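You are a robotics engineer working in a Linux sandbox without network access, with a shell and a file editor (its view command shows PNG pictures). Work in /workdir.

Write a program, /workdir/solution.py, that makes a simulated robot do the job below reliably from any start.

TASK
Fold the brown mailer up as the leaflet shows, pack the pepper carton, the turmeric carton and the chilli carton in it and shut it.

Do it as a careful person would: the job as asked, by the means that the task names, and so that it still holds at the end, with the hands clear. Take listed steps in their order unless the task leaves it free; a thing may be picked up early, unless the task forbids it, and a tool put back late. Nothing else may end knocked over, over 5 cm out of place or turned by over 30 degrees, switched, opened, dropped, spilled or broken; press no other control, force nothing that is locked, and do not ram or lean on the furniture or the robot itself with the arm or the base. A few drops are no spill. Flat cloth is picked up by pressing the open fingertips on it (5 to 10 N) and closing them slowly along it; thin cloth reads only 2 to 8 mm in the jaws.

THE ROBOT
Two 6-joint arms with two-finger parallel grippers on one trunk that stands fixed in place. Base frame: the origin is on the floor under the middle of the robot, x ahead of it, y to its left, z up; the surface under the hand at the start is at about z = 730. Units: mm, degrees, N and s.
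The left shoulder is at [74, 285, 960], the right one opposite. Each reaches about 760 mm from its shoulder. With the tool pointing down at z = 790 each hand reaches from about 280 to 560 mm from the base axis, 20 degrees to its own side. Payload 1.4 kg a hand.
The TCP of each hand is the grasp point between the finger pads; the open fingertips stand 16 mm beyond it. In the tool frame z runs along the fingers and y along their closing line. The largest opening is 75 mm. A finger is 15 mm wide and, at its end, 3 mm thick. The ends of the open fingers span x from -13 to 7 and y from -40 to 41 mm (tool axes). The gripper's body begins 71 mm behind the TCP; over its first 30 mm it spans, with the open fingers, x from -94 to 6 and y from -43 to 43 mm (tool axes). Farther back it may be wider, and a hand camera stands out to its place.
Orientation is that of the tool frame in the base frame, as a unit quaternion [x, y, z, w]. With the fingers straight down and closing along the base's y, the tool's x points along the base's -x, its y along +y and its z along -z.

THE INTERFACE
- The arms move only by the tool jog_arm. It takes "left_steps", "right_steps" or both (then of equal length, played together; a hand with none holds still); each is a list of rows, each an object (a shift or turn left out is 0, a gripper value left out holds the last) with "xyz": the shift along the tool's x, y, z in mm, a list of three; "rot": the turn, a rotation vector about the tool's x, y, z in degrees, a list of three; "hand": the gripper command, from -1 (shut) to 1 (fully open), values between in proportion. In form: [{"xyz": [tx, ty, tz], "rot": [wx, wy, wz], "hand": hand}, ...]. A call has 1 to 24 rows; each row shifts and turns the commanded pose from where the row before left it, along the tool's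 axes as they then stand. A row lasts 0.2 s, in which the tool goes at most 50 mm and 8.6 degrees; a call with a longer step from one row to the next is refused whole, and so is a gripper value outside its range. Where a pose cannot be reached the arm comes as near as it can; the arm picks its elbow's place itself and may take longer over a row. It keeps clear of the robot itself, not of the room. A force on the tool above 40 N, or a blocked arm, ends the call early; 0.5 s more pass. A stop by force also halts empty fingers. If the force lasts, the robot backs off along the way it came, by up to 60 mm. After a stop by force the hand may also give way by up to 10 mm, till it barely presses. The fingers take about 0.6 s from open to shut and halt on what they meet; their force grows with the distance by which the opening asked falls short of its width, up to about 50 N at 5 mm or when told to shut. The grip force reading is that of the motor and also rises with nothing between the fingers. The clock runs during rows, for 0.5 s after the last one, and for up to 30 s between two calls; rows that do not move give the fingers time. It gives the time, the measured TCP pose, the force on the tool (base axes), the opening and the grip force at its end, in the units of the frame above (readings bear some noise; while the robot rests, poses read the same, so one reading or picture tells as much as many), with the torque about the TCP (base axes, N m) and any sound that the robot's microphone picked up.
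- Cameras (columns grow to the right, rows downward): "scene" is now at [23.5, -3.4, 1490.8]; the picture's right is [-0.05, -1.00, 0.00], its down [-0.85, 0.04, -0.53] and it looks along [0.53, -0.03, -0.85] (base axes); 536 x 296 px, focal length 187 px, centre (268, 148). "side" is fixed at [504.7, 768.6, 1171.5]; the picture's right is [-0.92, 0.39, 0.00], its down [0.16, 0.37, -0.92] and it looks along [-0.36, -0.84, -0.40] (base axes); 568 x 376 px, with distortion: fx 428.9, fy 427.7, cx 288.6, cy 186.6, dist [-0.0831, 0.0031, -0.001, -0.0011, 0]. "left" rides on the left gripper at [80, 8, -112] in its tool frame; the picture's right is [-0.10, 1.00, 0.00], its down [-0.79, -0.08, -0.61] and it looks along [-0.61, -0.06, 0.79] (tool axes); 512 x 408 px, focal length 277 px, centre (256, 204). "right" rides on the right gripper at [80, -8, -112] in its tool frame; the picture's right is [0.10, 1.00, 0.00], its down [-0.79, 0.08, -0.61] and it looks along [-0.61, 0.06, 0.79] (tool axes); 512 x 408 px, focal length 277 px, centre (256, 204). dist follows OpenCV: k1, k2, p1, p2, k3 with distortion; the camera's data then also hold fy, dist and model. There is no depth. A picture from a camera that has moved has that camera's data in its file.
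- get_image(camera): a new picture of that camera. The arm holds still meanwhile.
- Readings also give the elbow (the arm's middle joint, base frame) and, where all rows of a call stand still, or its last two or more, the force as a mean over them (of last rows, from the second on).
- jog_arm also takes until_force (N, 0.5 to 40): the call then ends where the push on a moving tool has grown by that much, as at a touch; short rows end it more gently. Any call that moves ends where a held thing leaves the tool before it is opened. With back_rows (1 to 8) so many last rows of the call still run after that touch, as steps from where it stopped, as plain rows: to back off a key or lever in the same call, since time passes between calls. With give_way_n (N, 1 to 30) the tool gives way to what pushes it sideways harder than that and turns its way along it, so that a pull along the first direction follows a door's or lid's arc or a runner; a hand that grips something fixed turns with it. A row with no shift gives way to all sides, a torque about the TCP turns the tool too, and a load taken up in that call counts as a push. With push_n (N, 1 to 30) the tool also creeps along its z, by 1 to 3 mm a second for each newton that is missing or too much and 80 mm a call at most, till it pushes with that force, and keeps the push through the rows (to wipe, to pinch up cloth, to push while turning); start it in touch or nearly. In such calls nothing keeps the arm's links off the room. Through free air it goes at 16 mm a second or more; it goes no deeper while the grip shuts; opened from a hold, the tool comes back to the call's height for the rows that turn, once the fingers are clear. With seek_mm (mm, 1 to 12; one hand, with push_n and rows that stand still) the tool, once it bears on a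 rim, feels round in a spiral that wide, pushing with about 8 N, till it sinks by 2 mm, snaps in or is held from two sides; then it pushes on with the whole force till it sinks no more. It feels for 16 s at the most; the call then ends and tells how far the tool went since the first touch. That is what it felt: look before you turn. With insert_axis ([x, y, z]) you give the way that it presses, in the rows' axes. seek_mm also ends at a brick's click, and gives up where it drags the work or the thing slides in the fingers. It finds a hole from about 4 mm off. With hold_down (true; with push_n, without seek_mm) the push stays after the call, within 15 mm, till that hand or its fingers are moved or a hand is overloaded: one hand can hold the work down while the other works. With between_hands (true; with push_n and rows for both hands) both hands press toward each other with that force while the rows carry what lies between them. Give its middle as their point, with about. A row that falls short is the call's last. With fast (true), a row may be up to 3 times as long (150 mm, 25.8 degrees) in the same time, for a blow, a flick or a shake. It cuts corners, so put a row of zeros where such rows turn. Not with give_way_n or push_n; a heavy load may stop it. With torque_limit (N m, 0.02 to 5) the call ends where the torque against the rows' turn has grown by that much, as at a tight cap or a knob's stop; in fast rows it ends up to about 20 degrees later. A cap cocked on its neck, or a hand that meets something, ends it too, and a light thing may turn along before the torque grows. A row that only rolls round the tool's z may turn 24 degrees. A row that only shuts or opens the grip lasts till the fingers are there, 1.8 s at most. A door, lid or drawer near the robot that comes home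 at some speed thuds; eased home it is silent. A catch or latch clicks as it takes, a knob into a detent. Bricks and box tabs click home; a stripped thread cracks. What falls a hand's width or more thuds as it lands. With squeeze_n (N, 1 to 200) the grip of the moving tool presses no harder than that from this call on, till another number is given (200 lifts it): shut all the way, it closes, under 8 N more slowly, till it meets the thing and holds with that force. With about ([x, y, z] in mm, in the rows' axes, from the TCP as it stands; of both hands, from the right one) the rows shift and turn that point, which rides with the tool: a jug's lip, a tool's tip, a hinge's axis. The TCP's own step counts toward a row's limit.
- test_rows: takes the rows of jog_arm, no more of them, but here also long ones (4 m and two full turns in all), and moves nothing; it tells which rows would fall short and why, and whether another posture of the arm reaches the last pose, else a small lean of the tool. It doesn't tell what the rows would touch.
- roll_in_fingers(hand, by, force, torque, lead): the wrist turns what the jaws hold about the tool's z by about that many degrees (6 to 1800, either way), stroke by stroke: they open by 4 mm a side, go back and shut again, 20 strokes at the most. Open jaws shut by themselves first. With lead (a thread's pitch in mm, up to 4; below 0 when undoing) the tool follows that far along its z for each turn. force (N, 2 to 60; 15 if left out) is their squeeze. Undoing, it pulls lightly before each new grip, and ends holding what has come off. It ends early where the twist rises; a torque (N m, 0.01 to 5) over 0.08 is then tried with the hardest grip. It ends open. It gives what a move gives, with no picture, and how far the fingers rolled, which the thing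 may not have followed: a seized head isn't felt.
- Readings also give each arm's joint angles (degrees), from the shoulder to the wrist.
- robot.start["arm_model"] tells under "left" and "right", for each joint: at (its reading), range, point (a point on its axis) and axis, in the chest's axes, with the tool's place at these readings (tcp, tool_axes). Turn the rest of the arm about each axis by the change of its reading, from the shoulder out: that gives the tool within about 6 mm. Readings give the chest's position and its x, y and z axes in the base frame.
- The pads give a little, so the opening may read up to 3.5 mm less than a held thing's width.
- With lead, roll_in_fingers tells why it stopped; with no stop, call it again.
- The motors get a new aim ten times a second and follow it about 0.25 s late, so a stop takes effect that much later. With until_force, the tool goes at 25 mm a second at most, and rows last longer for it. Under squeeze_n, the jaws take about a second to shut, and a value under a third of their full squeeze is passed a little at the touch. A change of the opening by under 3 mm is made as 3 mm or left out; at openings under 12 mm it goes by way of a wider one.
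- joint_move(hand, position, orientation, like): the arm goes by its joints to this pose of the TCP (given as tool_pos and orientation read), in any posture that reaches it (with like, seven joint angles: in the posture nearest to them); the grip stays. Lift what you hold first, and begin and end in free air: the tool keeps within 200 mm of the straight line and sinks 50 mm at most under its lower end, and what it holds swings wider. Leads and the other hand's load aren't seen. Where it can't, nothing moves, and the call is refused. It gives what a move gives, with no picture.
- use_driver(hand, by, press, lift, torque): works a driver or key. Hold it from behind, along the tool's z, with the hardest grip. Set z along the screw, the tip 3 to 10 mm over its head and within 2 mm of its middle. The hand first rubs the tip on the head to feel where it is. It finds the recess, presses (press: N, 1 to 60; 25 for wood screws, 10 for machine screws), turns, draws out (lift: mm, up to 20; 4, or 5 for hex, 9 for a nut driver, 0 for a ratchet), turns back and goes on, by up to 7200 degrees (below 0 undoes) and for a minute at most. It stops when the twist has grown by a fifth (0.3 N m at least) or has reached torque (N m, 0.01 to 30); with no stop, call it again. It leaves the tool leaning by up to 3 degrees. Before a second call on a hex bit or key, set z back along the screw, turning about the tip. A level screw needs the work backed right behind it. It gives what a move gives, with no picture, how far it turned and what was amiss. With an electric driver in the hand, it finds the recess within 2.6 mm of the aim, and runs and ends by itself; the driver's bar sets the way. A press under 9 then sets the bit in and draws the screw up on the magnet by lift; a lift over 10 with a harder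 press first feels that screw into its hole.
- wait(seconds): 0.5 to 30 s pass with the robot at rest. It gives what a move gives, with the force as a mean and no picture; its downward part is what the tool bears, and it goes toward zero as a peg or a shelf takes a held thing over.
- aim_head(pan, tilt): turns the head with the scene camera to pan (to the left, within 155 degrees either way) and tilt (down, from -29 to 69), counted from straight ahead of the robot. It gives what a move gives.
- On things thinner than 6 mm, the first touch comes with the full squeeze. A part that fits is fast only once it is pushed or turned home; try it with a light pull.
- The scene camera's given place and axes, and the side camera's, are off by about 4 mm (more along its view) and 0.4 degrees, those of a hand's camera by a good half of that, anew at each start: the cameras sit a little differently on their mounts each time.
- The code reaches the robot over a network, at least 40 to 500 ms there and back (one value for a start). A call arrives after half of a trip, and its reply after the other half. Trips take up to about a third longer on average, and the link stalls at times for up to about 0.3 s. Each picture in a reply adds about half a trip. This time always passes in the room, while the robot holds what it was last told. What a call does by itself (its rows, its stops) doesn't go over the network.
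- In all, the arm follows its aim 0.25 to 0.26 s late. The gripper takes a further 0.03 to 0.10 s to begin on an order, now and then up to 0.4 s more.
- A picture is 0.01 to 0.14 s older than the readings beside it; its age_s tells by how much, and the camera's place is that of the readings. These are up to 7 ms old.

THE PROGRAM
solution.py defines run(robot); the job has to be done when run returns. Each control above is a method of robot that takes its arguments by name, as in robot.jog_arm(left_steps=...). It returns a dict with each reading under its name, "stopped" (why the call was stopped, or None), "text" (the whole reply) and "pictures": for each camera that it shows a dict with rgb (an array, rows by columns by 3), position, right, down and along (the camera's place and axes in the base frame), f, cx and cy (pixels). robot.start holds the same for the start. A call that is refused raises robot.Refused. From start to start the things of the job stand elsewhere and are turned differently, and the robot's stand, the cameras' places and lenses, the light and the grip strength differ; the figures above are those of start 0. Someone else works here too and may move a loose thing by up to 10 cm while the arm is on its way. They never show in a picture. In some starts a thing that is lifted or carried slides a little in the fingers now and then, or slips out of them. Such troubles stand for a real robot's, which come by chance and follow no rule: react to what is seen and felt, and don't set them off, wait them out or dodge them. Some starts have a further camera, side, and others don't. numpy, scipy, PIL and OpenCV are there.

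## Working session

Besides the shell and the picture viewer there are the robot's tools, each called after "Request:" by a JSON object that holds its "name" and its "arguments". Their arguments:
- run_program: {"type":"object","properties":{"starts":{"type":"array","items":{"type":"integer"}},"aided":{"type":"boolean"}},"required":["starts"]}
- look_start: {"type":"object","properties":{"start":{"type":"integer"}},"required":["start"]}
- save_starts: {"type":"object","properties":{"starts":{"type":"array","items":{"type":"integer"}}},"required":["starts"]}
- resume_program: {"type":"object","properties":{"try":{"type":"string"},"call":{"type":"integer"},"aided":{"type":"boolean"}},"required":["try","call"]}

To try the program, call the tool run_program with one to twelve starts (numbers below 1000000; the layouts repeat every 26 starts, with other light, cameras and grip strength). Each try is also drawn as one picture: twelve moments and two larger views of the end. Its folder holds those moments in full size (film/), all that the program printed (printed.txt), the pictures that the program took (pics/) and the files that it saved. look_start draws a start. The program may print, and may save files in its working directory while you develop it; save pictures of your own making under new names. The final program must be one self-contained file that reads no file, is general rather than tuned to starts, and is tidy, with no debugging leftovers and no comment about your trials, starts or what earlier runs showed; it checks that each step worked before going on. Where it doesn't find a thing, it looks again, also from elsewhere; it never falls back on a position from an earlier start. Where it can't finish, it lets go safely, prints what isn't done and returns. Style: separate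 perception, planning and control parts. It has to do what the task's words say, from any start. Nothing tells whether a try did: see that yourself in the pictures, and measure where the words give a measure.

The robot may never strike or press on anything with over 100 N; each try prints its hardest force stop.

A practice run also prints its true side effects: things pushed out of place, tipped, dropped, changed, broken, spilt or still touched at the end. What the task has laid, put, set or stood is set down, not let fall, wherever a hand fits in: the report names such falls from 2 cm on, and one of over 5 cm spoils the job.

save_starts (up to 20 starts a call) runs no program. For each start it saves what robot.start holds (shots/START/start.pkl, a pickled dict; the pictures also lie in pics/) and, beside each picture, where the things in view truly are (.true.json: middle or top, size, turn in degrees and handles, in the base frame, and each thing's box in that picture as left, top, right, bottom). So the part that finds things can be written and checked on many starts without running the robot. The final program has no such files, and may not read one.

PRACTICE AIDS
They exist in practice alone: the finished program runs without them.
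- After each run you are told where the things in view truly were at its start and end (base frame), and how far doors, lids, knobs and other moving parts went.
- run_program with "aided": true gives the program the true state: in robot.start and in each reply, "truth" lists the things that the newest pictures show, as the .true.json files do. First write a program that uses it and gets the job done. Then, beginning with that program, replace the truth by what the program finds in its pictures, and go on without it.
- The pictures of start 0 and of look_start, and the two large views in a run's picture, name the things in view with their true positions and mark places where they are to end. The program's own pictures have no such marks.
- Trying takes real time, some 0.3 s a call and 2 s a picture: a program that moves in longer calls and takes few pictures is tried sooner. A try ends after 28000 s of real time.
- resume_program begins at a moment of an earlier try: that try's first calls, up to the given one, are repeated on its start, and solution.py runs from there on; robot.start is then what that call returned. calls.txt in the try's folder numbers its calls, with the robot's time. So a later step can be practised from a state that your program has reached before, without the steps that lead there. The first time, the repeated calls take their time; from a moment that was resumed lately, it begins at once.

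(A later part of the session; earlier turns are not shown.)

```bash
cd /workdir && wc -l src/*.py && cat src/job.py
```

```text
   214 src/arms.py
    58 src/blank.py
   104 src/cartons.py
   530 src/job.py
   150 src/kin.py
     9 src/main.py
   123 src/pic.py
    89 src/route.py
    71 src/solid.py
   191 src/stage.py
   174 src/strokes.py
   363 src/track.py
    93 src/world.py
   181 src/x_dev.py
  2350 total


class Worker:
    """The moves and looks that all steps are made of."""
    FLAT_VIEWS = [((62, 40, 0), (8, -12), -60, 310), ((95, 40, 0), (5, -14), 0, 270), ((62, 40, 0), (20, 10), -90, 240),
                  ((62, 40, 0), (45, -5), -90, 260), ((62, 40, 0), (12, -33), -96, 250), ((62, 40, 0), (35, 0), -140, 260),
                  ((62, 40, 0), (32, 0), 0, 250)]
    BOX_VIEWS = [((40, 15, 45), (14, -20), -55, 300), ((30, 15, 45), (42, -8), -20, 290), ((35, 15, 45), (16, -36), -96, 290),
                 ((45, 15, 45), (45, -8), -90, 290)]
    HIGH_VIEW = ((60, 10, 0), (10, -14), -55, 420)

    def __init__(self, robot):
        self.robot, self.world, self.driver = robot, World(), Driver(robot)
        self.arms, self.move = self.driver.arms, self.driver.move
        self.eyes, self.strokes = Eyes(robot, self.arms, self.world), Strokes(self.world)
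        self.router, self.stager = Router(self.arms, self.world), Stager(self.arms, self.world)
        self.holder = self.carried = None

    def reach(self, goals):
        goals = {side: self.arms[side].nearest(goal) for side, goal in goals.items()}
        try:
            moves = self.router.plan(goals)
        except NoWay:
            if len(goals) < 2:
                raise
            self.reach({RIGHT: self.stager.at_rest(RIGHT)})
            moves = self.router.plan(goals)
        for paths in moves:
            self.driver.play(paths)
            for side in paths:
                self.arms[side].aim = goals[side]

    def stroke(self, side, keys, speed=60.0, rest=0):
        if min(self.stager.gap({side: key.aim, -side: self.arms[-side].aim}) for key in keys) < 3:
            raise NoWay('the other hand is in the way')
        self.eyes.tracker.loosen(**{crease: 9.0 for key in keys for crease in key.angles})
        self.move({side: [key.aim for key in keys]}, speed, rest)
        for key in keys:
            self.world.angles.update(key.angles)

    def press(self, side, aim, others=None):
        """One hand presses the card down, while the other may go to its place."""
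        self.reach({side: aim.backed(20), **(others or {})})
        self.move({side: [aim.backed(3), aim]}, 45)

    def shift(self, side, shifts, through=()):
        """Moves a hand by the first of these shifts that it reaches."""
        arm = self.arms[side]
        aims = [(through[-1] if through else arm.aim).moved(shift) for shift in shifts]
        self.move({side: [*through, next((aim for aim in aims if arm.margin(aim) > 1), aims[-1])]}, 110)

    def withdraw(self, side, way, through=()):
        """Draws a hand back along its fingers, or more upwards where it has to."""
        along = (through[-1] if through else self.arms[side].aim).R[:, 2]
        self.shift(side, [part * way * unit(lift * Z - along) for part in (1, 0.6, 0.3) for lift in (0, 1, 9)], through)

    def let_go(self, side, opening=30.0):
        arm = self.arms[side]
        if self.holder == side:
            self.holder = None
            self.eyes.tracker.loosen(front=6)
        self.withdraw(side, 50, [arm.aim.backed(0), arm.aim.backed(0).opened(max(opening, arm.aim.opening))])

    def go_to_view(self, view, sides, frame=None):
        """Brings these hands to a viewpoint, and tells which of them got there."""
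        frame = level(*self.world.mailer[:2, 3], -90, BOARD_Z) if frame is None else frame
        frame[0, 3] = max(frame[0, 3], 300)
        goals = {side: self.stager.viewpoint(side, frame, *view) for side in sides}
        for some in [sides] + [[side] for side in sides if len(sides) > 1]:
            if self.stager.gap({side: goals[side] if side in some else arm.aim for side, arm in self.arms.items()}) > 20:
                with suppress(NoWay):
                    self.reach({side: goals[side] for side in some})
                    return some
        return []

    def free_hands(self):
        return [side for side in self.arms if side != self.holder]

    def views(self):
        return self.BOX_VIEWS if self.world.angles['back'] > 30 else self.FLAT_VIEWS[:4]

    def look(self, shift=6.0, turn=3.0, views=None):
        """Looks at the mailer with the free hands, from more viewpoints where the first ones do not bear the model out."""
        tracker, pictures = self.eyes.tracker, []
        tracker.loosen(shift, turn, **dict.fromkeys(CREASES, 1.5))
        for view in views or self.views():
            pictures = (pictures + [self.eyes.picture(side) for side in self.go_to_view(view, self.free_hands())])[-2:]
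            if len(pictures) > 1:
                if tracker.update(pictures):
                    return pictures
                tracker.loosen(6, 3)
                if tracker.update(pictures, far=True):
                    return pictures
        raise Trouble('the mailer is not where it was')

    def calibrate(self, views):
        """Looks at the resting mailer from several postures, to learn where the hands truly are."""
        pictures = []
        for view in views:
            taken = [self.eyes.picture(side) for side in self.go_to_view(view, self.free_hands())]
            pictures += [picture for picture in taken if self.eyes.tracker.update([picture])]
        if len({picture.arm.side for picture in pictures}) < 2:
            raise Trouble('the hands do not see the mailer')
        return pictures

    def survey(self):
        """Finds the mailer from the head, with the hands out of the way."""
        self.reach({side: self.stager.aside(side) for side in self.arms})
        for pan, tilt in ((0, 58), (-20, 50), (20, 66)):
            self.robot.aim_head(pan=pan, tilt=tilt)
            scene = self.eyes.picture()
            if (self.eyes.find_blank if self.world.angles['back'] < 30 else self.eyes.find_mailer)(scene):
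                return scene
        raise Trouble('the mailer is not found')

    def recover(self):
        """Frees the hands and finds the mailer again, from high above it or from the head."""
        for ask_head in (False, True, True):
            try:
                self.clear_hands()
                if ask_head:
                    self.survey()
                self.look(12, 6, [self.HIGH_VIEW])
                return self.look(3, 2)
            except Trouble as trouble:
                print(f'While looking again: {trouble}.')
        raise Failure('finding the mailer again')

    def clear_hands(self):
        """Sets down what is carried, lets go and lifts both hands over all that may stand on the board."""
        if self.carried:
            (side, aim), self.carried = self.carried, None
            if self.arms[side].width > 34:
                self.reach({side: aim.moved(72 * Z)})
                self.move({side: aim}, 60)
        for side in sorted(self.arms, key=lambda side: side == self.holder):
            arm = self.arms[side]
            if self.stager.room(side, arm.aim, self.world.obstacles()) < 25 or arm.where(TIP)[2] < BOARD_Z + 70:
                with suppress(Trouble):
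                    self.let_go(side, 45 if side == self.holder or arm.width > 0.6 else 0)
        self.holder = None
        for side, arm in self.arms.items():
            if (rise := BOARD_Z + 200 - arm.where(TIP)[2]) > 10:
                with suppress(Trouble):
                    self.shift(side, [part * rise * (Z - side * out * Y) for part in (1, 0.7, 0.4) for out in (0.3, 0)])

    def give_up(self):
        try:
            self.clear_hands()
        except (Trouble, self.robot.Refused) as trouble:
            print(f'The hands are not clear: {trouble}.')

    def ensure(self, what, done, action, tries=3):
        """Acts until the pictures show that a step is done."""
        for _ in range(tries):
            if done():
                return
            try:
                action()
            except Trouble as trouble:
                print(f'While {what}: {trouble}.')
                self.recover()
        if not done():
            raise Failure(what)


class Job(Worker):
    """The steps of the leaflet, in their order."""
    LEANING_SLOPE, LID_SLOPE, TUCK_SLOPE = 73.0, 94.0, 118.0
    row_closed = False

    def work(self):
        angles = self.world.angles
        self.get_ready()
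        self.ensure('folding the front wall up', lambda: angles['front'] > 55, self.fold_front)
        self.ensure('lifting the lid', lambda: angles['back'] > 35, self.lift_lid)
        self.ensure('folding the back wall up', lambda: angles['back'] > 74, self.fold_back)
        for side in (LEFT, RIGHT):
            self.ensure('folding the ears in', lambda: not self.open_ears(side), lambda: self.fold_ears(side))
        for side in (RIGHT, LEFT):
            self.ensure('rolling the side walls in', lambda: self.world.locked(side), lambda: self.roll_side(side), 4)
        for name in CartonFinder.COLOURS:
            self.ensure(f'packing the {name} carton', lambda: self.world.in_box(name), lambda: self.pack(name), 5)
        self.ensure('pushing the cartons together', lambda: self.row_closed, self.close_row)
        self.ensure('shutting the lid', self.is_shut, self.shut_lid)

    def get_ready(self):
        self.ensure('looking for the blank', lambda: self.eyes.tracker.knows_arms(), self.first_look)

    def first_look(self):
        pictures = [self.survey()]
        pictures += [picture for side in self.arms if self.eyes.tracker.update([picture := self.eyes.picture(side)])]
        self.eyes.find_cartons(pictures + self.calibrate(self.FLAT_VIEWS[:2]))

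    def lay_blank(self, goal):
        def placed():
            D = inv(goal) @ self.world.mailer
            return abs(D[0, 3] - D[1, 3]) < 7 and np.hypot(*D[:2, 3]) < 15 and abs(heading(D)) < 4

        self.ensure('clearing the board', lambda: not self.stager.in_the_way(goal), lambda: self.clear_way(goal), 8)
        self.ensure('laying the blank straight', placed, lambda: self.drag(goal), 8)

    def clear_way(self, goal):
        name = self.stager.in_the_way(goal)[0]
        side = self.stager.nearer_hand(name)
        self.pull_carton(side, name, self.stager.free_spot(side, name, self.stager.taken_ground(goal)))

    def drag(self, goal):
        end, ways = self.stager.drag(goal)
        self.reach({side: way[0].moved(21 * Z) for side, way in ways.items()})
        pressing = {side: [replace(aim, force=-11 * Z) for aim in way] for side, way in ways.items()}
        self.move({side: [way[0].moved(2 * Z)] + pressing[side] for side, way in ways.items()}, 45, rest=1)
        for _ in range(4):
            lags = {side: (way[-1].point - self.arms[side].where()) * [1, 1, 0] for side, way in ways.items()}
            if max(map(np.linalg.norm, lags.values())) < 3:
                break
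            self.move({side: replace(arm.aim, point=arm.aim.point + 0.9 * lags[side]) for side, arm in self.arms.items()}, 45, rest=1)
        self.move({side: [pressing[side][-1], way[-1].moved(25 * Z)] for side, way in ways.items()}, 100)
        self.world.mailer = end
        self.look(8, 4)

    def fold_front(self):
        self.lay_blank(self.stager.work_place(at_edge=True))
        if not self.eyes.tracker.knows_arms(closely=True):
            self.calibrate(self.FLAT_VIEWS[1:])
        under, over, away = self.strokes.front_wall()
        self.press(LEFT, self.strokes.press(LEFT, -10, 24, (30, 15), -44), {RIGHT: under[0].aim})
        self.stroke(RIGHT, under[1:], 40)
        self.stroke(RIGHT, over, rest=1)
        self.stroke(RIGHT, away, 100)
        self.withdraw(LEFT, 40)
        self.look()

    def pinch_wall(self, side, u, lean):
        """Takes the front wall between the fingers, follows its edge up and draws the mailer to its work place."""
        grip, front = self.strokes.wall_grip(side, u, lean), np.radians(self.world.angles['front'])
        slack, drop = 52 * np.cos(front), 52 * (1 - np.sin(front))
        around = grip.moved(-slack / 2 * self.world.mailer[:3, 1] - drop * Z).opened(34 + abs(slack))
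        self.reach({side: around.backed(48 + drop), -side: self.stager.at_rest(-side)})
        self.holder = side
        self.move({side: [around, grip]}, rest=2)
        if self.arms[side].width < 0.6:
            raise Trouble('the front wall is not between the fingers')
        place = self.stager.work_place()
        self.move({side: self.strokes.wall_grip(side, u, lean, place)}, 40)
        self.world.mailer, self.world.angles['front'] = place, 90.0

    def release_wall(self):
        """Lets the front wall go; it leans out until a side wall holds its ear."""
        if self.holder:
            self.let_go(self.holder, 40)
            self.world.angles['front'] = 86.0 if any(map(self.world.locked, self.arms)) else 68.0

    def hold_wall(self, side):
        """Pinches the front wall, sets the mailer on its work place and holds it down there."""
        if self.holds_wall(side):
            return
        self.release_wall()
        self.pinch_wall(side, 49 if self.world.locked(side) else 56, 36)
        self.move({side: replace(self.arms[side].aim, force=-8 * Z)}, 40)
        self.look(8, 4)
        if not self.holds_wall(side):
            raise Trouble('the front wall has slid in the fingers')

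    def holds_wall(self, side):
        u, v, _ = apply(inv(self.world.mailer), self.arms[side].where())
        return self.holder == side and self.arms[side].width > 0.6 and abs(v + 46) < 9 and 30 < side * u < 78

    def square_up(self):
        """Brings the mailer back to its work place if it has strayed."""
        off = inv(self.stager.work_place()) @ self.world.mailer
        if np.hypot(*off[:2, 3]) > 55 or abs(heading(off)) > 6:
            self.hold_wall(LEFT)
            self.release_wall()
            self.look()

    def lift_lid(self):
        """Tips the blank to get a finger under the lid, and gives the back wall its first fold."""
        self.pinch_wall(LEFT, 40, 15)
        self.look(8, 4)
        strokes, grip = self.strokes, self.arms[LEFT].aim
        beside = [strokes.under_lid(*point).aim for point in ((142, 150, 22), (138, 150, 7), (100, 150, 6))]
        self.reach({RIGHT: beside[0]})
        self.move({LEFT: [strokes.tipped(grip, LEFT, 10)] * 2, RIGHT: beside[1:]})
        self.move({LEFT: [grip, grip.opened(30), grip.opened(30).moved(44 * Z)]})
        self.holder = None
        self.press(LEFT, strokes.press(LEFT, 66, -8, (40, -6), -140))
        self.world.angles.update(front=74, back=5, lid=1, wingR=10)
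        self.eyes.tracker.loosen(5, 2, back=2, lid=2, wingR=2.9)
        self.eyes.tracker.update([self.eyes.picture(RIGHT)])
        self.stroke(RIGHT, strokes.lid_lift(), 80)
        self.withdraw(LEFT, 50)
        self.look(8, 4)

    def fold_back(self):
        self.square_up()
        rise, over, away = self.strokes.back_wall()
        self.press(LEFT, self.strokes.flap_press(LEFT), {RIGHT: rise[0].aim})
        self.stroke(RIGHT, rise[1:], 80)
        self.stroke(RIGHT, over, 40)
        self.driver.wait(14)
        self.stroke(RIGHT, away, 100)
        self.withdraw(LEFT, 50)
        self.world.angles.update(front=64, bearL=-15, bearR=-15)
        self.eyes.tracker.loosen(front=9, bearL=9, bearR=9)
        self.look(10, 5)

    def open_ears(self, side):
        return [wall for wall in ('back', 'front') if self.world.angles[wall[0] + 'ear' + SUFFIX[side]] < 72]

    def fold_ears(self, side):
        self.hold_wall(-side)
        for wall in self.open_ears(side):
            keys, away = self.strokes.ear(side, wall)
            self.reach({side: keys[0].aim.backed(35)})
            self.stroke(side, keys, 70, rest=2)
            self.stroke(side, away, 100)
        self.eyes.tracker.loosen(**{'wing' + SUFFIX[side]: 6})
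        self.look(3, 2)

    def stand_back(self, side):
        """Takes the lid, pushes the back wall upright with it and leans it back out of the way."""
        self.hold_wall(-side)
        self.take_lid(side)
        self.world.angles.update(back=90, lid=-5)
        upright, push = self.strokes.lid_grip(side, self.LEANING_SLOPE), 0 if self.world.locked(-side) else 6
        self.move({side: [upright, replace(upright, force=self.world.mailer[:3, :3] @ [0, -push, -3])]}, 40)
        self.driver.wait(3)
        self.move({side: [upright, upright.opened(40), upright.opened(40).backed(90)]}, 70)
        self.world.angles['wing' + SUFFIX[side]] = 6
        self.eyes.tracker.loosen(back=6 * bool(push), lid=9, wingR=6, wingL=6)
        self.look(3, 2)

    def roll_side(self, side):
        strokes, angles = self.strokes, self.world.angles
        self.ensure('standing the back wall up', lambda: self.world.free_to_roll(side), lambda: self.stand_back(side))
        self.hold_wall(-side)
        held, (under, roll, shut) = self.arms[-side].aim, strokes.side_wall(side)
        if angles['outer' + SUFFIX[side]] > 25:
            over = strokes.over_wall(side)
            self.reach({side: over[0].aim})
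            self.stroke(side, over[1:] + roll[-1:])
        else:
            self.reach({side: under[0]})
            tipping = [strokes.tipped(held, -side, 8)] * 2 + [held.backed(0), held]
            self.move({side: under[1:] + [roll[0].aim, roll[1].aim], -side: tipping}, 50)
            self.stroke(side, roll[2:], 70)
        self.stroke(side, shut, 40, rest=1)
        self.release_wall()
        self.shift(-side, [side * way * Y + 10 * Z for way in (110, 80, 55)])
        clicked = self.latch_wall(side)
        self.eyes.tracker.loosen(wingR=9, wingL=9, back=9)
        self.look(10, 5)
        if clicked and self.world.locked(side):
            folds = dict(outer=89.5, top=87, inner=93, fear=89.5, bear=89.5)
            self.eyes.tracker.settle(**{name + SUFFIX[side]: angle for name, angle in folds.items()})
            self.eyes.tracker.settle(**{wall: 89.5 for wall in ('front', 'back') if angles[wall] > 78})

    def latch_wall(self, side):
        """Shutting the tilted fingers lifts a side wall's tab over the base; tilting them on pushes it into its slot, with a click."""
        clamp, self.holder = self.strokes.wall_clamp, side
        self.driver.sounds()
        for first in (10, 14, 8, 18):
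            self.move({side: [clamp(side, first, 30), clamp(side, first)]}, rest=2)
            for tilt in range(first + 8, 27, 4) if self.arms[side].width < 6 + 0.65 * first else ():
                if 'click' not in self.driver.heard:
                    self.move({side: clamp(side, tilt, force=(2, 0, -8))}, rest=1)
            self.move({side: self.arms[side].aim.backed(0).opened(30)}, 80)
            if clicked := 'click' in self.driver.sounds():
                break
        self.move({side: clamp(side, 0, 27).moved(side * 8 * self.world.mailer[:3, 0])}, 80)
        self.let_go(side)
        return clicked

    def see_carton(self, side, name):
        """Looks for a carton with one hand from where it is, then from above its last place, then from the head."""
        if self.eyes.find_cartons([self.eyes.picture(side)], [name]).get(name, 99) < 3:
            return
        if name in self.world.cartons:
            place = self.world.cartons[name][:2, 3]
            for lean in (-15, -40, 15):
                if self.go_to_view(((0, 0, 10), (0, lean), -90, 290), [side], self.stager.facing(side, place)):
                    if self.eyes.find_cartons([self.eyes.picture(side)], [name]).get(name, 99) < 6:
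                        return
        self.world.cartons.pop(name, None)
        self.eyes.find_cartons([self.survey()] + [self.eyes.picture(side) for side in self.arms], [name])
        if name not in self.world.cartons:
            raise Trouble(f'the {name} carton is not found')

    def still_there(self, side, name):
        expected = self.world.cartons[name][:3, 3].copy()
        self.see_carton(side, name)
        return np.linalg.norm(self.world.cartons[name][:3, 3] - expected) < 25

    def pull_carton(self, side, name, goal):
        """Draws a carton over the board towards a goal."""
        first, *_ = self.stager.carton_pull(side, name, goal)
        self.reach({side: self.stager.hovering(first), -side: self.stager.at_rest(-side)})
        if not self.still_there(side, name):
            return
        first, last, end = self.stager.carton_pull(side, name, goal)
        self.reach({side: first.moved(25 * Z)})
        self.move({side: first}, 50, rest=1)
        self.move({side: [first.towards(last, 0.2)]}, 40)
        self.move({side: last}, 70, rest=1)
        off = last.moved(6 * unit(first.point - last.point))
        self.move({side: [off.moved(8 * Z), off.moved(25 * Z), self.stager.hovering(off)]}, 100)
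        self.world.cartons[name][:2, 3] = end
        self.see_carton(side, name)

    def take_carton(self, name):
        """Grips a carton across its width, after drawing it to where that can be done. Gives the hand and its lean."""
        if name not in self.world.cartons:
            self.see_carton(RIGHT, name)
        for _ in range(7):
            side = self.stager.nearer_hand(name)
            self.reach({-side: self.stager.at_rest(-side)})
            if not (grip := self.stager.carton_grip(side, name)):
                self.pull_carton(side, name, self.stager.free_spot(side, name))
                continue
            self.reach({side: grip[1].moved(45 * Z)})
            if self.still_there(side, name) and (grip := self.stager.carton_grip(side, name)):
                lean, aim = grip
                self.reach({side: aim.moved(25 * Z)})
                self.move({side: [aim, aim.opened(30)]}, rest=2)
                if abs(self.arms[side].width - 38.5) > 3:
                    raise Trouble(f'the {name} carton is not between the fingers')
                return side, lean
        raise Trouble(f'the {name} carton cannot be taken')

    def pack(self, name):
        side, lean = self.take_carton(name)
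        arm, tracker = self.arms[side], self.eyes.tracker
        del self.world.cartons[name]
        self.holder, self.carried = side, (side, arm.aim)
        self.move({side: arm.aim.moved(72 * Z)}, 100)
        self.reach({side: self.stager.carton_place(side, lean)[0]})
        tracker.loosen(3, 1.5)
        if not tracker.update([self.eyes.picture(side, self.stager.held_carton(arm.aim, lean))]):
            self.look()
        home = self.lower_carton(side, lean)
        self.move({side: home}, 40, rest=1)
        self.holder = self.carried = None
        aside = self.world.mailer[:3, 0] / 3
        self.move({side: [home.moved(max(width - 40, 0) * aside).opened(width) for width in (34, 34, 37, 37, 40, 40, 43)]}, rest=2)
        self.withdraw(side, 70)
        self.see_packed(name)

    def lower_carton(self, side, lean):
        """Lowers the carried carton to the mailer's floor, a little to one side if it lands on something."""
        for nudge in (0, 3.5, -3.5):
            over, down, home = self.stager.carton_place(side, lean, nudge)
            self.reach({side: over})
            self.move({side: [down.towards(over, 0.25), down]}, 50, rest=1)
            if self.arms[side].where()[2] < down.point[2] + 4.5:
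                return home
            self.move({side: over}, 80)
        raise Trouble('the carton does not go down')

    def see_packed(self, name):
        """Looks into the mailer, from more viewpoints if the first do not show a carton."""
        for first in range(len(self.BOX_VIEWS)):
            pictures = self.look(4, 2, self.BOX_VIEWS[first:] + self.BOX_VIEWS[:first])
            if name in self.eyes.find_cartons(pictures, doubt=10):
                return

    def close_row(self):
        """Pushes the cartons together from both side walls, to make room for the lid's wings."""
        ways = {side: self.strokes.row_push(side) for side in self.arms}
        self.reach({side: way[0] for side, way in ways.items()})
        self.move({side: way[1:4] for side, way in ways.items()}, 60, rest=1)
        self.move({side: way[4] for side, way in ways.items()}, 30, rest=1)
        self.move({side: way[5:] for side, way in ways.items()}, 100)
        self.eyes.find_cartons(self.look(4, 2), doubt=10)
        self.row_closed = all(map(self.world.in_box, CartonFinder.COLOURS))

    def is_shut(self):
        return self.world.angles['back'] + self.world.angles['lid'] > 172

    def take_lid(self, side, others=None):
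        strokes, angles = self.strokes, self.world.angles
        slope = angles['back'] + angles['lid']
        grip = replace(strokes.lid_grip(side, slope, 60), R=strokes.lid_grip(side, max(slope, 72)).R)
        self.reach({side: grip.backed(90), **(others or {})})
        self.move({side: [grip, strokes.lid_grip(side, max(slope, 76), 12), strokes.lid_grip(side, max(slope, 78))]}, 70, rest=2)
        if self.arms[side].width < 0.6:
            raise Trouble('the lid is not between the fingers')

    def tilt_lid(self, slope):
        self.world.mailer = self.stager.work_place()
        self.stroke(self.holder, [Key(self.strokes.lid_grip(self.holder, slope), {'lid': slope - self.world.angles['back']})], 50)

    def release_lid(self, side, slope):
        self.move({side: self.strokes.lid_release(side, slope)}, 70)
        wing = 'wing' + SUFFIX[side]
        self.world.angles[wing] = min(self.world.angles[wing], 98)

    def fold_wing(self, side):
        self.look()
        slope = self.world.angles['back'] + self.world.angles['lid']
        keys = self.strokes.wing(side, slope)
        self.reach({side: keys[0].aim.backed(30)})
        self.stroke(side, keys[:4], 70)
        self.stroke(side, keys[4:], 50, rest=2)
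        return slope

    def shut_lid(self):
        strokes = self.strokes
        self.take_lid(LEFT, {RIGHT: self.stager.at_rest(RIGHT)})
        self.holder = LEFT
        self.tilt_lid(self.LID_SLOPE)
        slope = self.fold_wing(RIGHT)
        self.release_lid(LEFT, slope)
        self.holder = RIGHT
        self.release_lid(LEFT, self.fold_wing(LEFT))
        self.tilt_lid(self.TUCK_SLOPE)
        self.look()
        slope = self.world.angles['back'] + self.world.angles['lid']
        self.reach({LEFT: strokes.tuck(LEFT, slope, -35, 44).aim})
        self.stroke(LEFT, [strokes.tuck(LEFT, slope, tuck, 44, push=push) for tuck, push in ((0, 0), (35, 2), (65, 3), (95, 4.5), (112, 5))])
        self.stroke(LEFT, [strokes.tuck(LEFT, slope, 113, 36)], rest=2)
        self.release_lid(RIGHT, slope)
        self.holder = None
        self.reach({RIGHT: self.stager.at_rest(RIGHT)})
        self.stroke(LEFT, [strokes.tuck(LEFT, slope, 113, 36, lean, inward=2) for slope, lean in ((132, 12), (144, 22), (157, 30))], 40)
        self.stroke(LEFT, [strokes.lid_top(LEFT, *key) for key in ((159, 36, 10, 2), (165, 50, 0, 2), (180, 50, -5, 6))], 40, rest=2)
        self.withdraw(LEFT, 115)
        self.world.angles['lid'] = 90
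        self.eyes.tracker.loosen(lid=9)
        self.look(8, 4)
```

```bash
cd /workdir && cat src/blank.py src/solid.py src/arms.py
```

```text
def mirrored(points):
    return [(-u, v) for u, v in points]


def symmetric(half):
    return half + mirrored(half[::-1])


def make_panels():
    """The blank, flat: name -> (parent, hinge point, hinge axis, outline). u points right, v to the lid."""
    notch = [(10.5, -98), (9.1, -92.8), (5.2, -88.9), (0.01, -87.5)]
    tuck = [(75, 188), (75, 216), (72.3, 226), (65, 233.3), (55, 236)]
    panels = {
        'base': (None, (0, 0), X, symmetric([(85.5, -46), (85.5, 46)])),
        'front': ('base', (0, -46), -X, symmetric([(83, -46), (83, -98)] + notch)),
        'back': ('base', (0, 46), X, symmetric([(83, 46), (83, 98)])),
        'lid': ('back', (0, 98), X, symmetric([(77, 98), (77, 188)])),
        'tuck': ('lid', (0, 188), X, symmetric(tuck))}
    ear = [(83, 48.5), (121, 48.5), (125, 52), (125, 80), (96, 96), (83, 96.5)]
    wing = [(77, 101), (85, 102.5), (95, 107), (105, 116), (114, 127), (121, 138), (121, 168), (77, 183)]
    inner = [(143, -43), (192.5, -40.5), (192.5, -9), (194.5, -8), (194.5, 8), (192.5, 9), (192.5, 40.5), (143, 43)]
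    for side, s in (('R', 1), ('L', -1)):
        for name, parent, u, outline in (
                ('fear', 'front', 83, [(u, -v) for u, v in ear]), ('bear', 'back', 83, ear), ('wing', 'lid', 77, wing),
                ('outer', 'base', 85.5, [(85.5, -47), (138, -47), (138, 47), (85.5, 47)]),
                ('top', 'outer' + side, 138, [(138, -43.5), (143, -43.5), (143, 43.5), (138, 43.5)]),
                ('inner', 'top' + side, 143, inner)):
            panels[name + side] = (parent, (s * u, 0), -s * Y, outline if s > 0 else mirrored(outline))
    return {n: (p, np.array([*h, 0.0]), a, np.array([[*q, 0.0] for q in o])) for n, (p, h, a, o) in panels.items()}


PANELS = make_panels()


def panel_frames(angles):
    """Where each panel's flat outline goes in the mailer's frame at these fold angles."""
    frames = {}
    for name, (parent, hinge, axis, _) in PANELS.items():
        frames[name] = np.eye(4) if parent is None else frames[parent] @ turn_about(hinge, axis, angles.get(name, 0.0))
    return frames


def make_labels():
    image = np.full((1000, 1000), -1, np.int16)
    for k, (_, _, _, outline) in enumerate(PANELS.values()):
        cv2.fillPoly(image, [np.int32((outline[:, :2] + 250) * 32)], k, shift=4)
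    return image


LABELS = make_labels()


def panel_at(points):
    """The number of the panel at these points of the flat blank, or -1."""
    cells = np.clip(np.rint((points[..., :2] + 250) * 2), 0, 999).astype(int)
    return LABELS[cells[..., 1], cells[..., 0]]


def block(x, y, z, radius=0.0):
    """A box with rounded edges: (frame, half sizes of its core, radius)."""
    lo, hi = np.sort(np.array([x, y, z], float), axis=1).T
    return pose(np.eye(3), (lo + hi) / 2), (hi - lo) / 2 - radius, radius


def capsule(a, b, radius):
    a, b = np.asarray(a, float), np.asarray(b, float)
    z = unit(b - a)
    x = unit(np.cross(z, [0.3, 0.5, 0.8]))
    return pose(np.column_stack([x, np.cross(z, x), z]), (a + b) / 2), np.array([0, 0, np.linalg.norm(b - a) / 2]), radius


class Solids:
    """A set of rounded boxes."""

    def __init__(self, frames, halves, radii):
        self.frames, self.halves, self.radii = np.array(frames), np.array(halves), np.array(radii)
        grids = []
        for half, radius in zip(self.halves, self.radii):
            ticks = [np.linspace(-h, h, 1 + int(np.ceil(2 * h / max(25.0, radius)))) for h in half]
            grids.append(np.stack(np.meshgrid(*ticks), -1).reshape(-1, 3))
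        self.owner = np.repeat(np.arange(len(grids)), [len(g) for g in grids])
        self.grid = np.concatenate(grids)

    def placed(self, frames):
        other = copy(self)
        other.frames = frames
        return other

    def distances(self, points):
        """The distance of each point from each solid, below zero inside it."""
        local = (points[None] - self.frames[:, None, :3, 3]) @ self.frames[:, :3, :3]
        out = np.abs(local) - self.halves[:, None]
        return np.linalg.norm(np.maximum(out, 0), axis=2) + np.minimum(out.max(2), 0) - self.radii[:, None]

    def beads(self):
        """Points on the cores, with the radius around each."""
        frames = self.frames[self.owner]
        return np.einsum('nij,nj->ni', frames[:, :3, :3], self.grid) + frames[:, :3, 3], self.radii[self.owner]


class ArmShape:
    """The room that an arm takes up."""
    FINGER = [(16, 2, -9, 4), (2, -12, -16, 6), (-12, -24, -28, 11), (-24, -36, -44, 16), (-36, -51, -70, 23), (-51, -66, -80, 23)]

    def __init__(self, kin, side):
        self.kin = kin
        camera = np.array([80, -8 * side, -112])
        hand = [block((-94, 6), (-43, 43), (-101, -66), 4), capsule((-44, 0, -115), (-44, 0, -175), 30),
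                block(*np.column_stack([camera - 13, camera + 13]), 5), capsule((-20, 0, -125), camera, 5)]
        p, a = kin.points, kin.axes
        wrist = apply(kin.home, kin.wrist)
        out = unit(p[4] - wrist)
        fingers = [block((back, 7), (0, s * thick), (z0, z1)) for z0, z1, back, thick in self.FINGER for s in (-1, 1)]
        parts = [(5, kin.home @ T, half, radius) for T, half, radius in fingers + hand] + [
            (3, *capsule(wrist + 45 * out, wrist + 70 * out, 30)), (3, *capsule(p[3], wrist + 55 * out, 22)),
            (2, *capsule(p[3] - 15 * a[3], p[3] + 15 * a[3], 32)), (2, *capsule(p[2], p[3], 33))]
        self.links = [part[0] for part in parts]
        self.shut = Solids(*list(zip(*parts))[1:])
        self.spread = np.zeros_like(self.shut.frames)
        self.spread[:len(fingers), :3, 3] = np.outer([-0.5, 0.5] * len(self.FINGER), kin.home[:3, 1])

    def solids(self, q, opening, mount):
        links = mount @ np.array(self.kin.frames(q))
        return self.shut.placed(links[self.links] @ (self.shut.frames + opening * self.spread))


TRUNK = Solids(*zip(block((-200, 162), (-430, 430), (793, 860)), *(capsule((60, y, 860), (60, y, 985), 66) for y in (-300, 300))))


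RIGHT, LEFT = 1, -1
TIP = np.array([0.0, 0.0, 16.0])


class Trouble(Exception):
    """A step that cannot be carried on as planned."""


class NoWay(Trouble):
    """A place to which a hand finds no way."""


class Failure(Exception):
    """A step that did not work for all its tries."""


@dataclass
class Aim:
    """Where a point of the hand shall be, how the hand is turned and opened, and how hard it pushes there."""
    point: np.ndarray
    R: np.ndarray
    tip: np.ndarray = field(default_factory=TIP.copy)
    force: np.ndarray = field(default_factory=lambda: np.zeros(3))
    opening: float = 0.0

    def pose(self):
        return pose(self.R, self.point - self.R @ self.tip)

    def moved(self, shift):
        return replace(self, point=self.point + shift, force=np.zeros(3))

    def backed(self, way):
        return self.moved(-way * self.R[:, 2])

    def opened(self, opening):
        return replace(self, opening=float(opening))

    def towards(self, goal, t):
        mix = lambda a, b: a + (b - a) * t
        return Aim(mix(self.point, goal.point), self.R @ from_rotvec(t * rotvec(self.R.T @ goal.R)),
                   mix(self.tip, goal.tip), mix(self.force, goal.force), mix(self.opening, goal.opening))


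class Arm:
    """One arm: its geometry as calibrated, and what it was last told."""
    STIFFNESS = np.array([280.0, 280.0, 280.0, 22.0, 20.0, 15.0])
    USUAL = np.array([10.0, 40.0, 95.0, 35.0, 75.0, 0.0])

    def __init__(self, side, start):
        self.side = side
        self.name = 'right' if side == RIGHT else 'left'
        self.kin = Kinematics(start['arm_model'][self.name], np.array(start['chest position']))
        self.shape = ArmShape(self.kin, side)
        along, right = unit([-0.61, 0.061 * side, 0.792]), unit([0.1 * side, 1, 0])
        self.eye_design = pose(np.column_stack([right, np.cross(along, right), along]), [80, -8 * side, -111.5])
        self.set_errors(np.zeros(24))
        self.read(start)
        self.sent_opening = self.width
        self.forget()

    def set_errors(self, errors):
        """Six numbers each: the foot's pose, the joints' offsets, how these change with the angle, and the camera's seat."""
        self.errors = errors
        foot, self.zeros, self.slopes, seat = errors.reshape(4, 6)
        self.mount = nudge(self.kin.base, foot)
        self.eye = self.eye_design @ nudge(np.zeros(3), seat)

    def recalibrate(self, errors):
        """Takes a new calibration; the hand stays where it is, so its aim changes."""
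        q = self.solve(replace(self.aim, force=np.zeros(3)))
        self.set_errors(errors)
        T = self.pose_at(q)
        self.aim = replace(self.aim, point=apply(T, self.aim.tip), R=T[:3, :3])

    def swing(self, q):
        return np.sin(np.radians(q - self.USUAL))

    def offsets(self, q):
        return self.zeros + self.slopes * self.swing(q)

    def read(self, reply):
        n = self.name
        self.reading = pose(Rot.from_quat(reply[n + '_orientation']).as_matrix(), reply[n + '_tool_pos'])
        self.width = reply[n + '_gripper_width']
        self.force = np.array(reply.get(n + '_mean force', reply[n + '_contact_force']))

    def forget(self):
        """Take the measured pose for the commanded one."""
        self.command = self.reading.copy()
        self.rest_at(self.joints(), self.sent_opening)

    def rest_at(self, q, opening):
        T = self.pose_at(q)
        self.aim = Aim(apply(T, TIP), T[:3, :3], opening=opening)

    def joints(self):
        return self.kin.ik(self.reading)

    def pose_at(self, q):
        return self.mount @ self.kin.fk(q + self.offsets(q))

    def where(self, tip=None):
        """Where a point of the hand is by the readings."""
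        return apply(self.pose_at(self.joints()), self.aim.tip if tip is None else tip)

    def solve(self, aim):
        """The joint command for an aim, its push included."""
        q = self.kin.ik(inv(self.mount) @ aim.pose())
        if aim.force.any():
            q = q + np.degrees(self.kin.torques(q, apply(inv(self.mount), aim.point), aim.force) / self.STIFFNESS)
        return q - self.offsets(q - self.offsets(q))

    def margin(self, aim):
        return self.kin.margin(self.solve(aim))

    def nearest(self, aim):
        """The aim, with the hand leaned about its point as little as the joints need."""
        if self.margin(aim) > 1.5:
            return aim
        leaned = lambda turn: replace(aim, R=from_rotvec(turn) @ aim.R)
        turn, _ = climb(lambda turn: min(self.margin(leaned(turn)), 2) - 0.2 * np.linalg.norm(turn), np.zeros(3), [4, 4, 4])
        return leaned(turn) if np.linalg.norm(turn) < 11 else aim

    def solids(self, q, opening):
        return self.shape.solids(q + self.offsets(q), opening, self.mount)


class Driver:
    """Turns aims and joint paths into the robot's rows."""
    ROWS, ROW_MM, ROW_DEG = 24, 48.0, 8.3

    def __init__(self, robot):
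        self.robot = robot
        self.arms = {side: Arm(side, robot.start) for side in (RIGHT, LEFT)}
        self.heard = ''

    def note(self, reply):
        for arm in self.arms.values():
            arm.read(reply)
        self.reply = reply
        self.heard += str(reply.get('heard') or '')

    def sounds(self):
        """What was heard since this was last asked."""
        heard, self.heard = self.heard, ''
        return heard

    def move(self, ways, speed=60.0, rest=0):
        """Each hand goes through its aims on straight lines; the hands pass aims of the same number together."""
        ways = {s: [self.arms[s].nearest(aim) for aim in (w if isinstance(w, list) else [w])] for s, w in ways.items()}
        count = max(map(len, ways.values()))
        ways = {s: [self.arms[s].aim] + w + w[-1:] * (count - len(w)) for s, w in ways.items()}
        paths = {s: [] for s in ways}
        for k in range(count):
            rows = max(self.rows_between(w[k], w[k + 1], speed) for w in ways.values())
            for s, w in ways.items():
                for t in np.arange(1, rows + 1) / rows:
                    aim = w[k].towards(w[k + 1], t)
                    q = self.arms[s].solve(aim)
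                    if self.arms[s].kin.margin(q) < 0:
                        raise NoWay(f'the {self.arms[s].name} hand does not reach {aim.point.round()}')
                    paths[s].append((q, aim.opening))
        self.play(paths, rest)
        for s, w in ways.items():
            self.arms[s].aim = w[-1]

    @staticmethod
    def rows_between(a, b, speed):
        way = np.linalg.norm(b.point - a.point) + np.linalg.norm(b.force - a.force) + abs(b.opening - a.opening) / 3
        return max(1, int(np.ceil(max(way / (0.2 * speed), np.linalg.norm(rotvec(a.R.T @ b.R)) / 6.0) - 1e-6)))

    def play(self, paths, rest=0):
        """Runs lists of (joint angles, opening), one entry a row or more where the step is too long."""
        count = max(map(len, paths.values())) + rest
        paths = {s: p + p[-1:] * (count - len(p)) for s, p in paths.items()}
        rows = {s: [] for s in paths}
        for k in range(count):
            poses = {s: self.arms[s].kin.fk(p[k][0]) for s, p in paths.items()}
            steps = {s: inv(self.arms[s].command) @ T for s, T in poses.items()}
            parts = 1 + int(max(self.haste(D, paths[s][max(k - 1, 0)][0], paths[s][k][0]) for s, D in steps.items()))
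            for s, D in steps.items():
                rows[s] += self.split(self.arms[s], D, parts, paths[s][k][1], paths[s][-1][1])
                self.arms[s].command = poses[s]
        total = len(next(iter(rows.values())))
        size = int(np.ceil(total / np.ceil(total / self.ROWS)))
        for k in range(0, total, size):
            self.note(self.robot.jog_arm(**{self.arms[s].name + '_steps': r[k:k + size] for s, r in rows.items()}))
            hitch = self.reply['stopped'] or next((key for key in self.reply if 'out of reach' in key), None)
            if hitch:
                for s in rows:
                    self.arms[s].sent_opening = self.arms[s].width
                    self.arms[s].forget()
                raise (Trouble if self.reply['stopped'] else NoWay)(hitch)

    def haste(self, step, before, after):
        """How many rows a step is worth; an elbow that is almost straight has to go slowly."""
        elbow = 5 * abs(after[2] - before[2]) / max(min(before[2], after[2]), 20)
        return max(np.linalg.norm(step[:3, 3]) / self.ROW_MM, np.linalg.norm(rotvec(step[:3, :3])) / self.ROW_DEG, elbow)

    @staticmethod
    def split(arm, D, parts, opening, last_opening):
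        turn = rotvec(D[:3, :3]) / parts
        rows = [{'xyz': (from_rotvec(turn * k).T @ D[:3, 3] / parts).round(4).tolist(), 'rot': turn.round(5).tolist()}
                for k in range(parts)]
        change = abs(opening - arm.sent_opening)
        if change >= 3 or (change > 0.5 and opening == last_opening):
            rows[0]['hand'] = float(np.clip(opening / 37.5 - 1, -1, 1))
            arm.sent_opening = opening
        return rows

    def wait(self, seconds):
        self.note(self.robot.wait(seconds=seconds))
```

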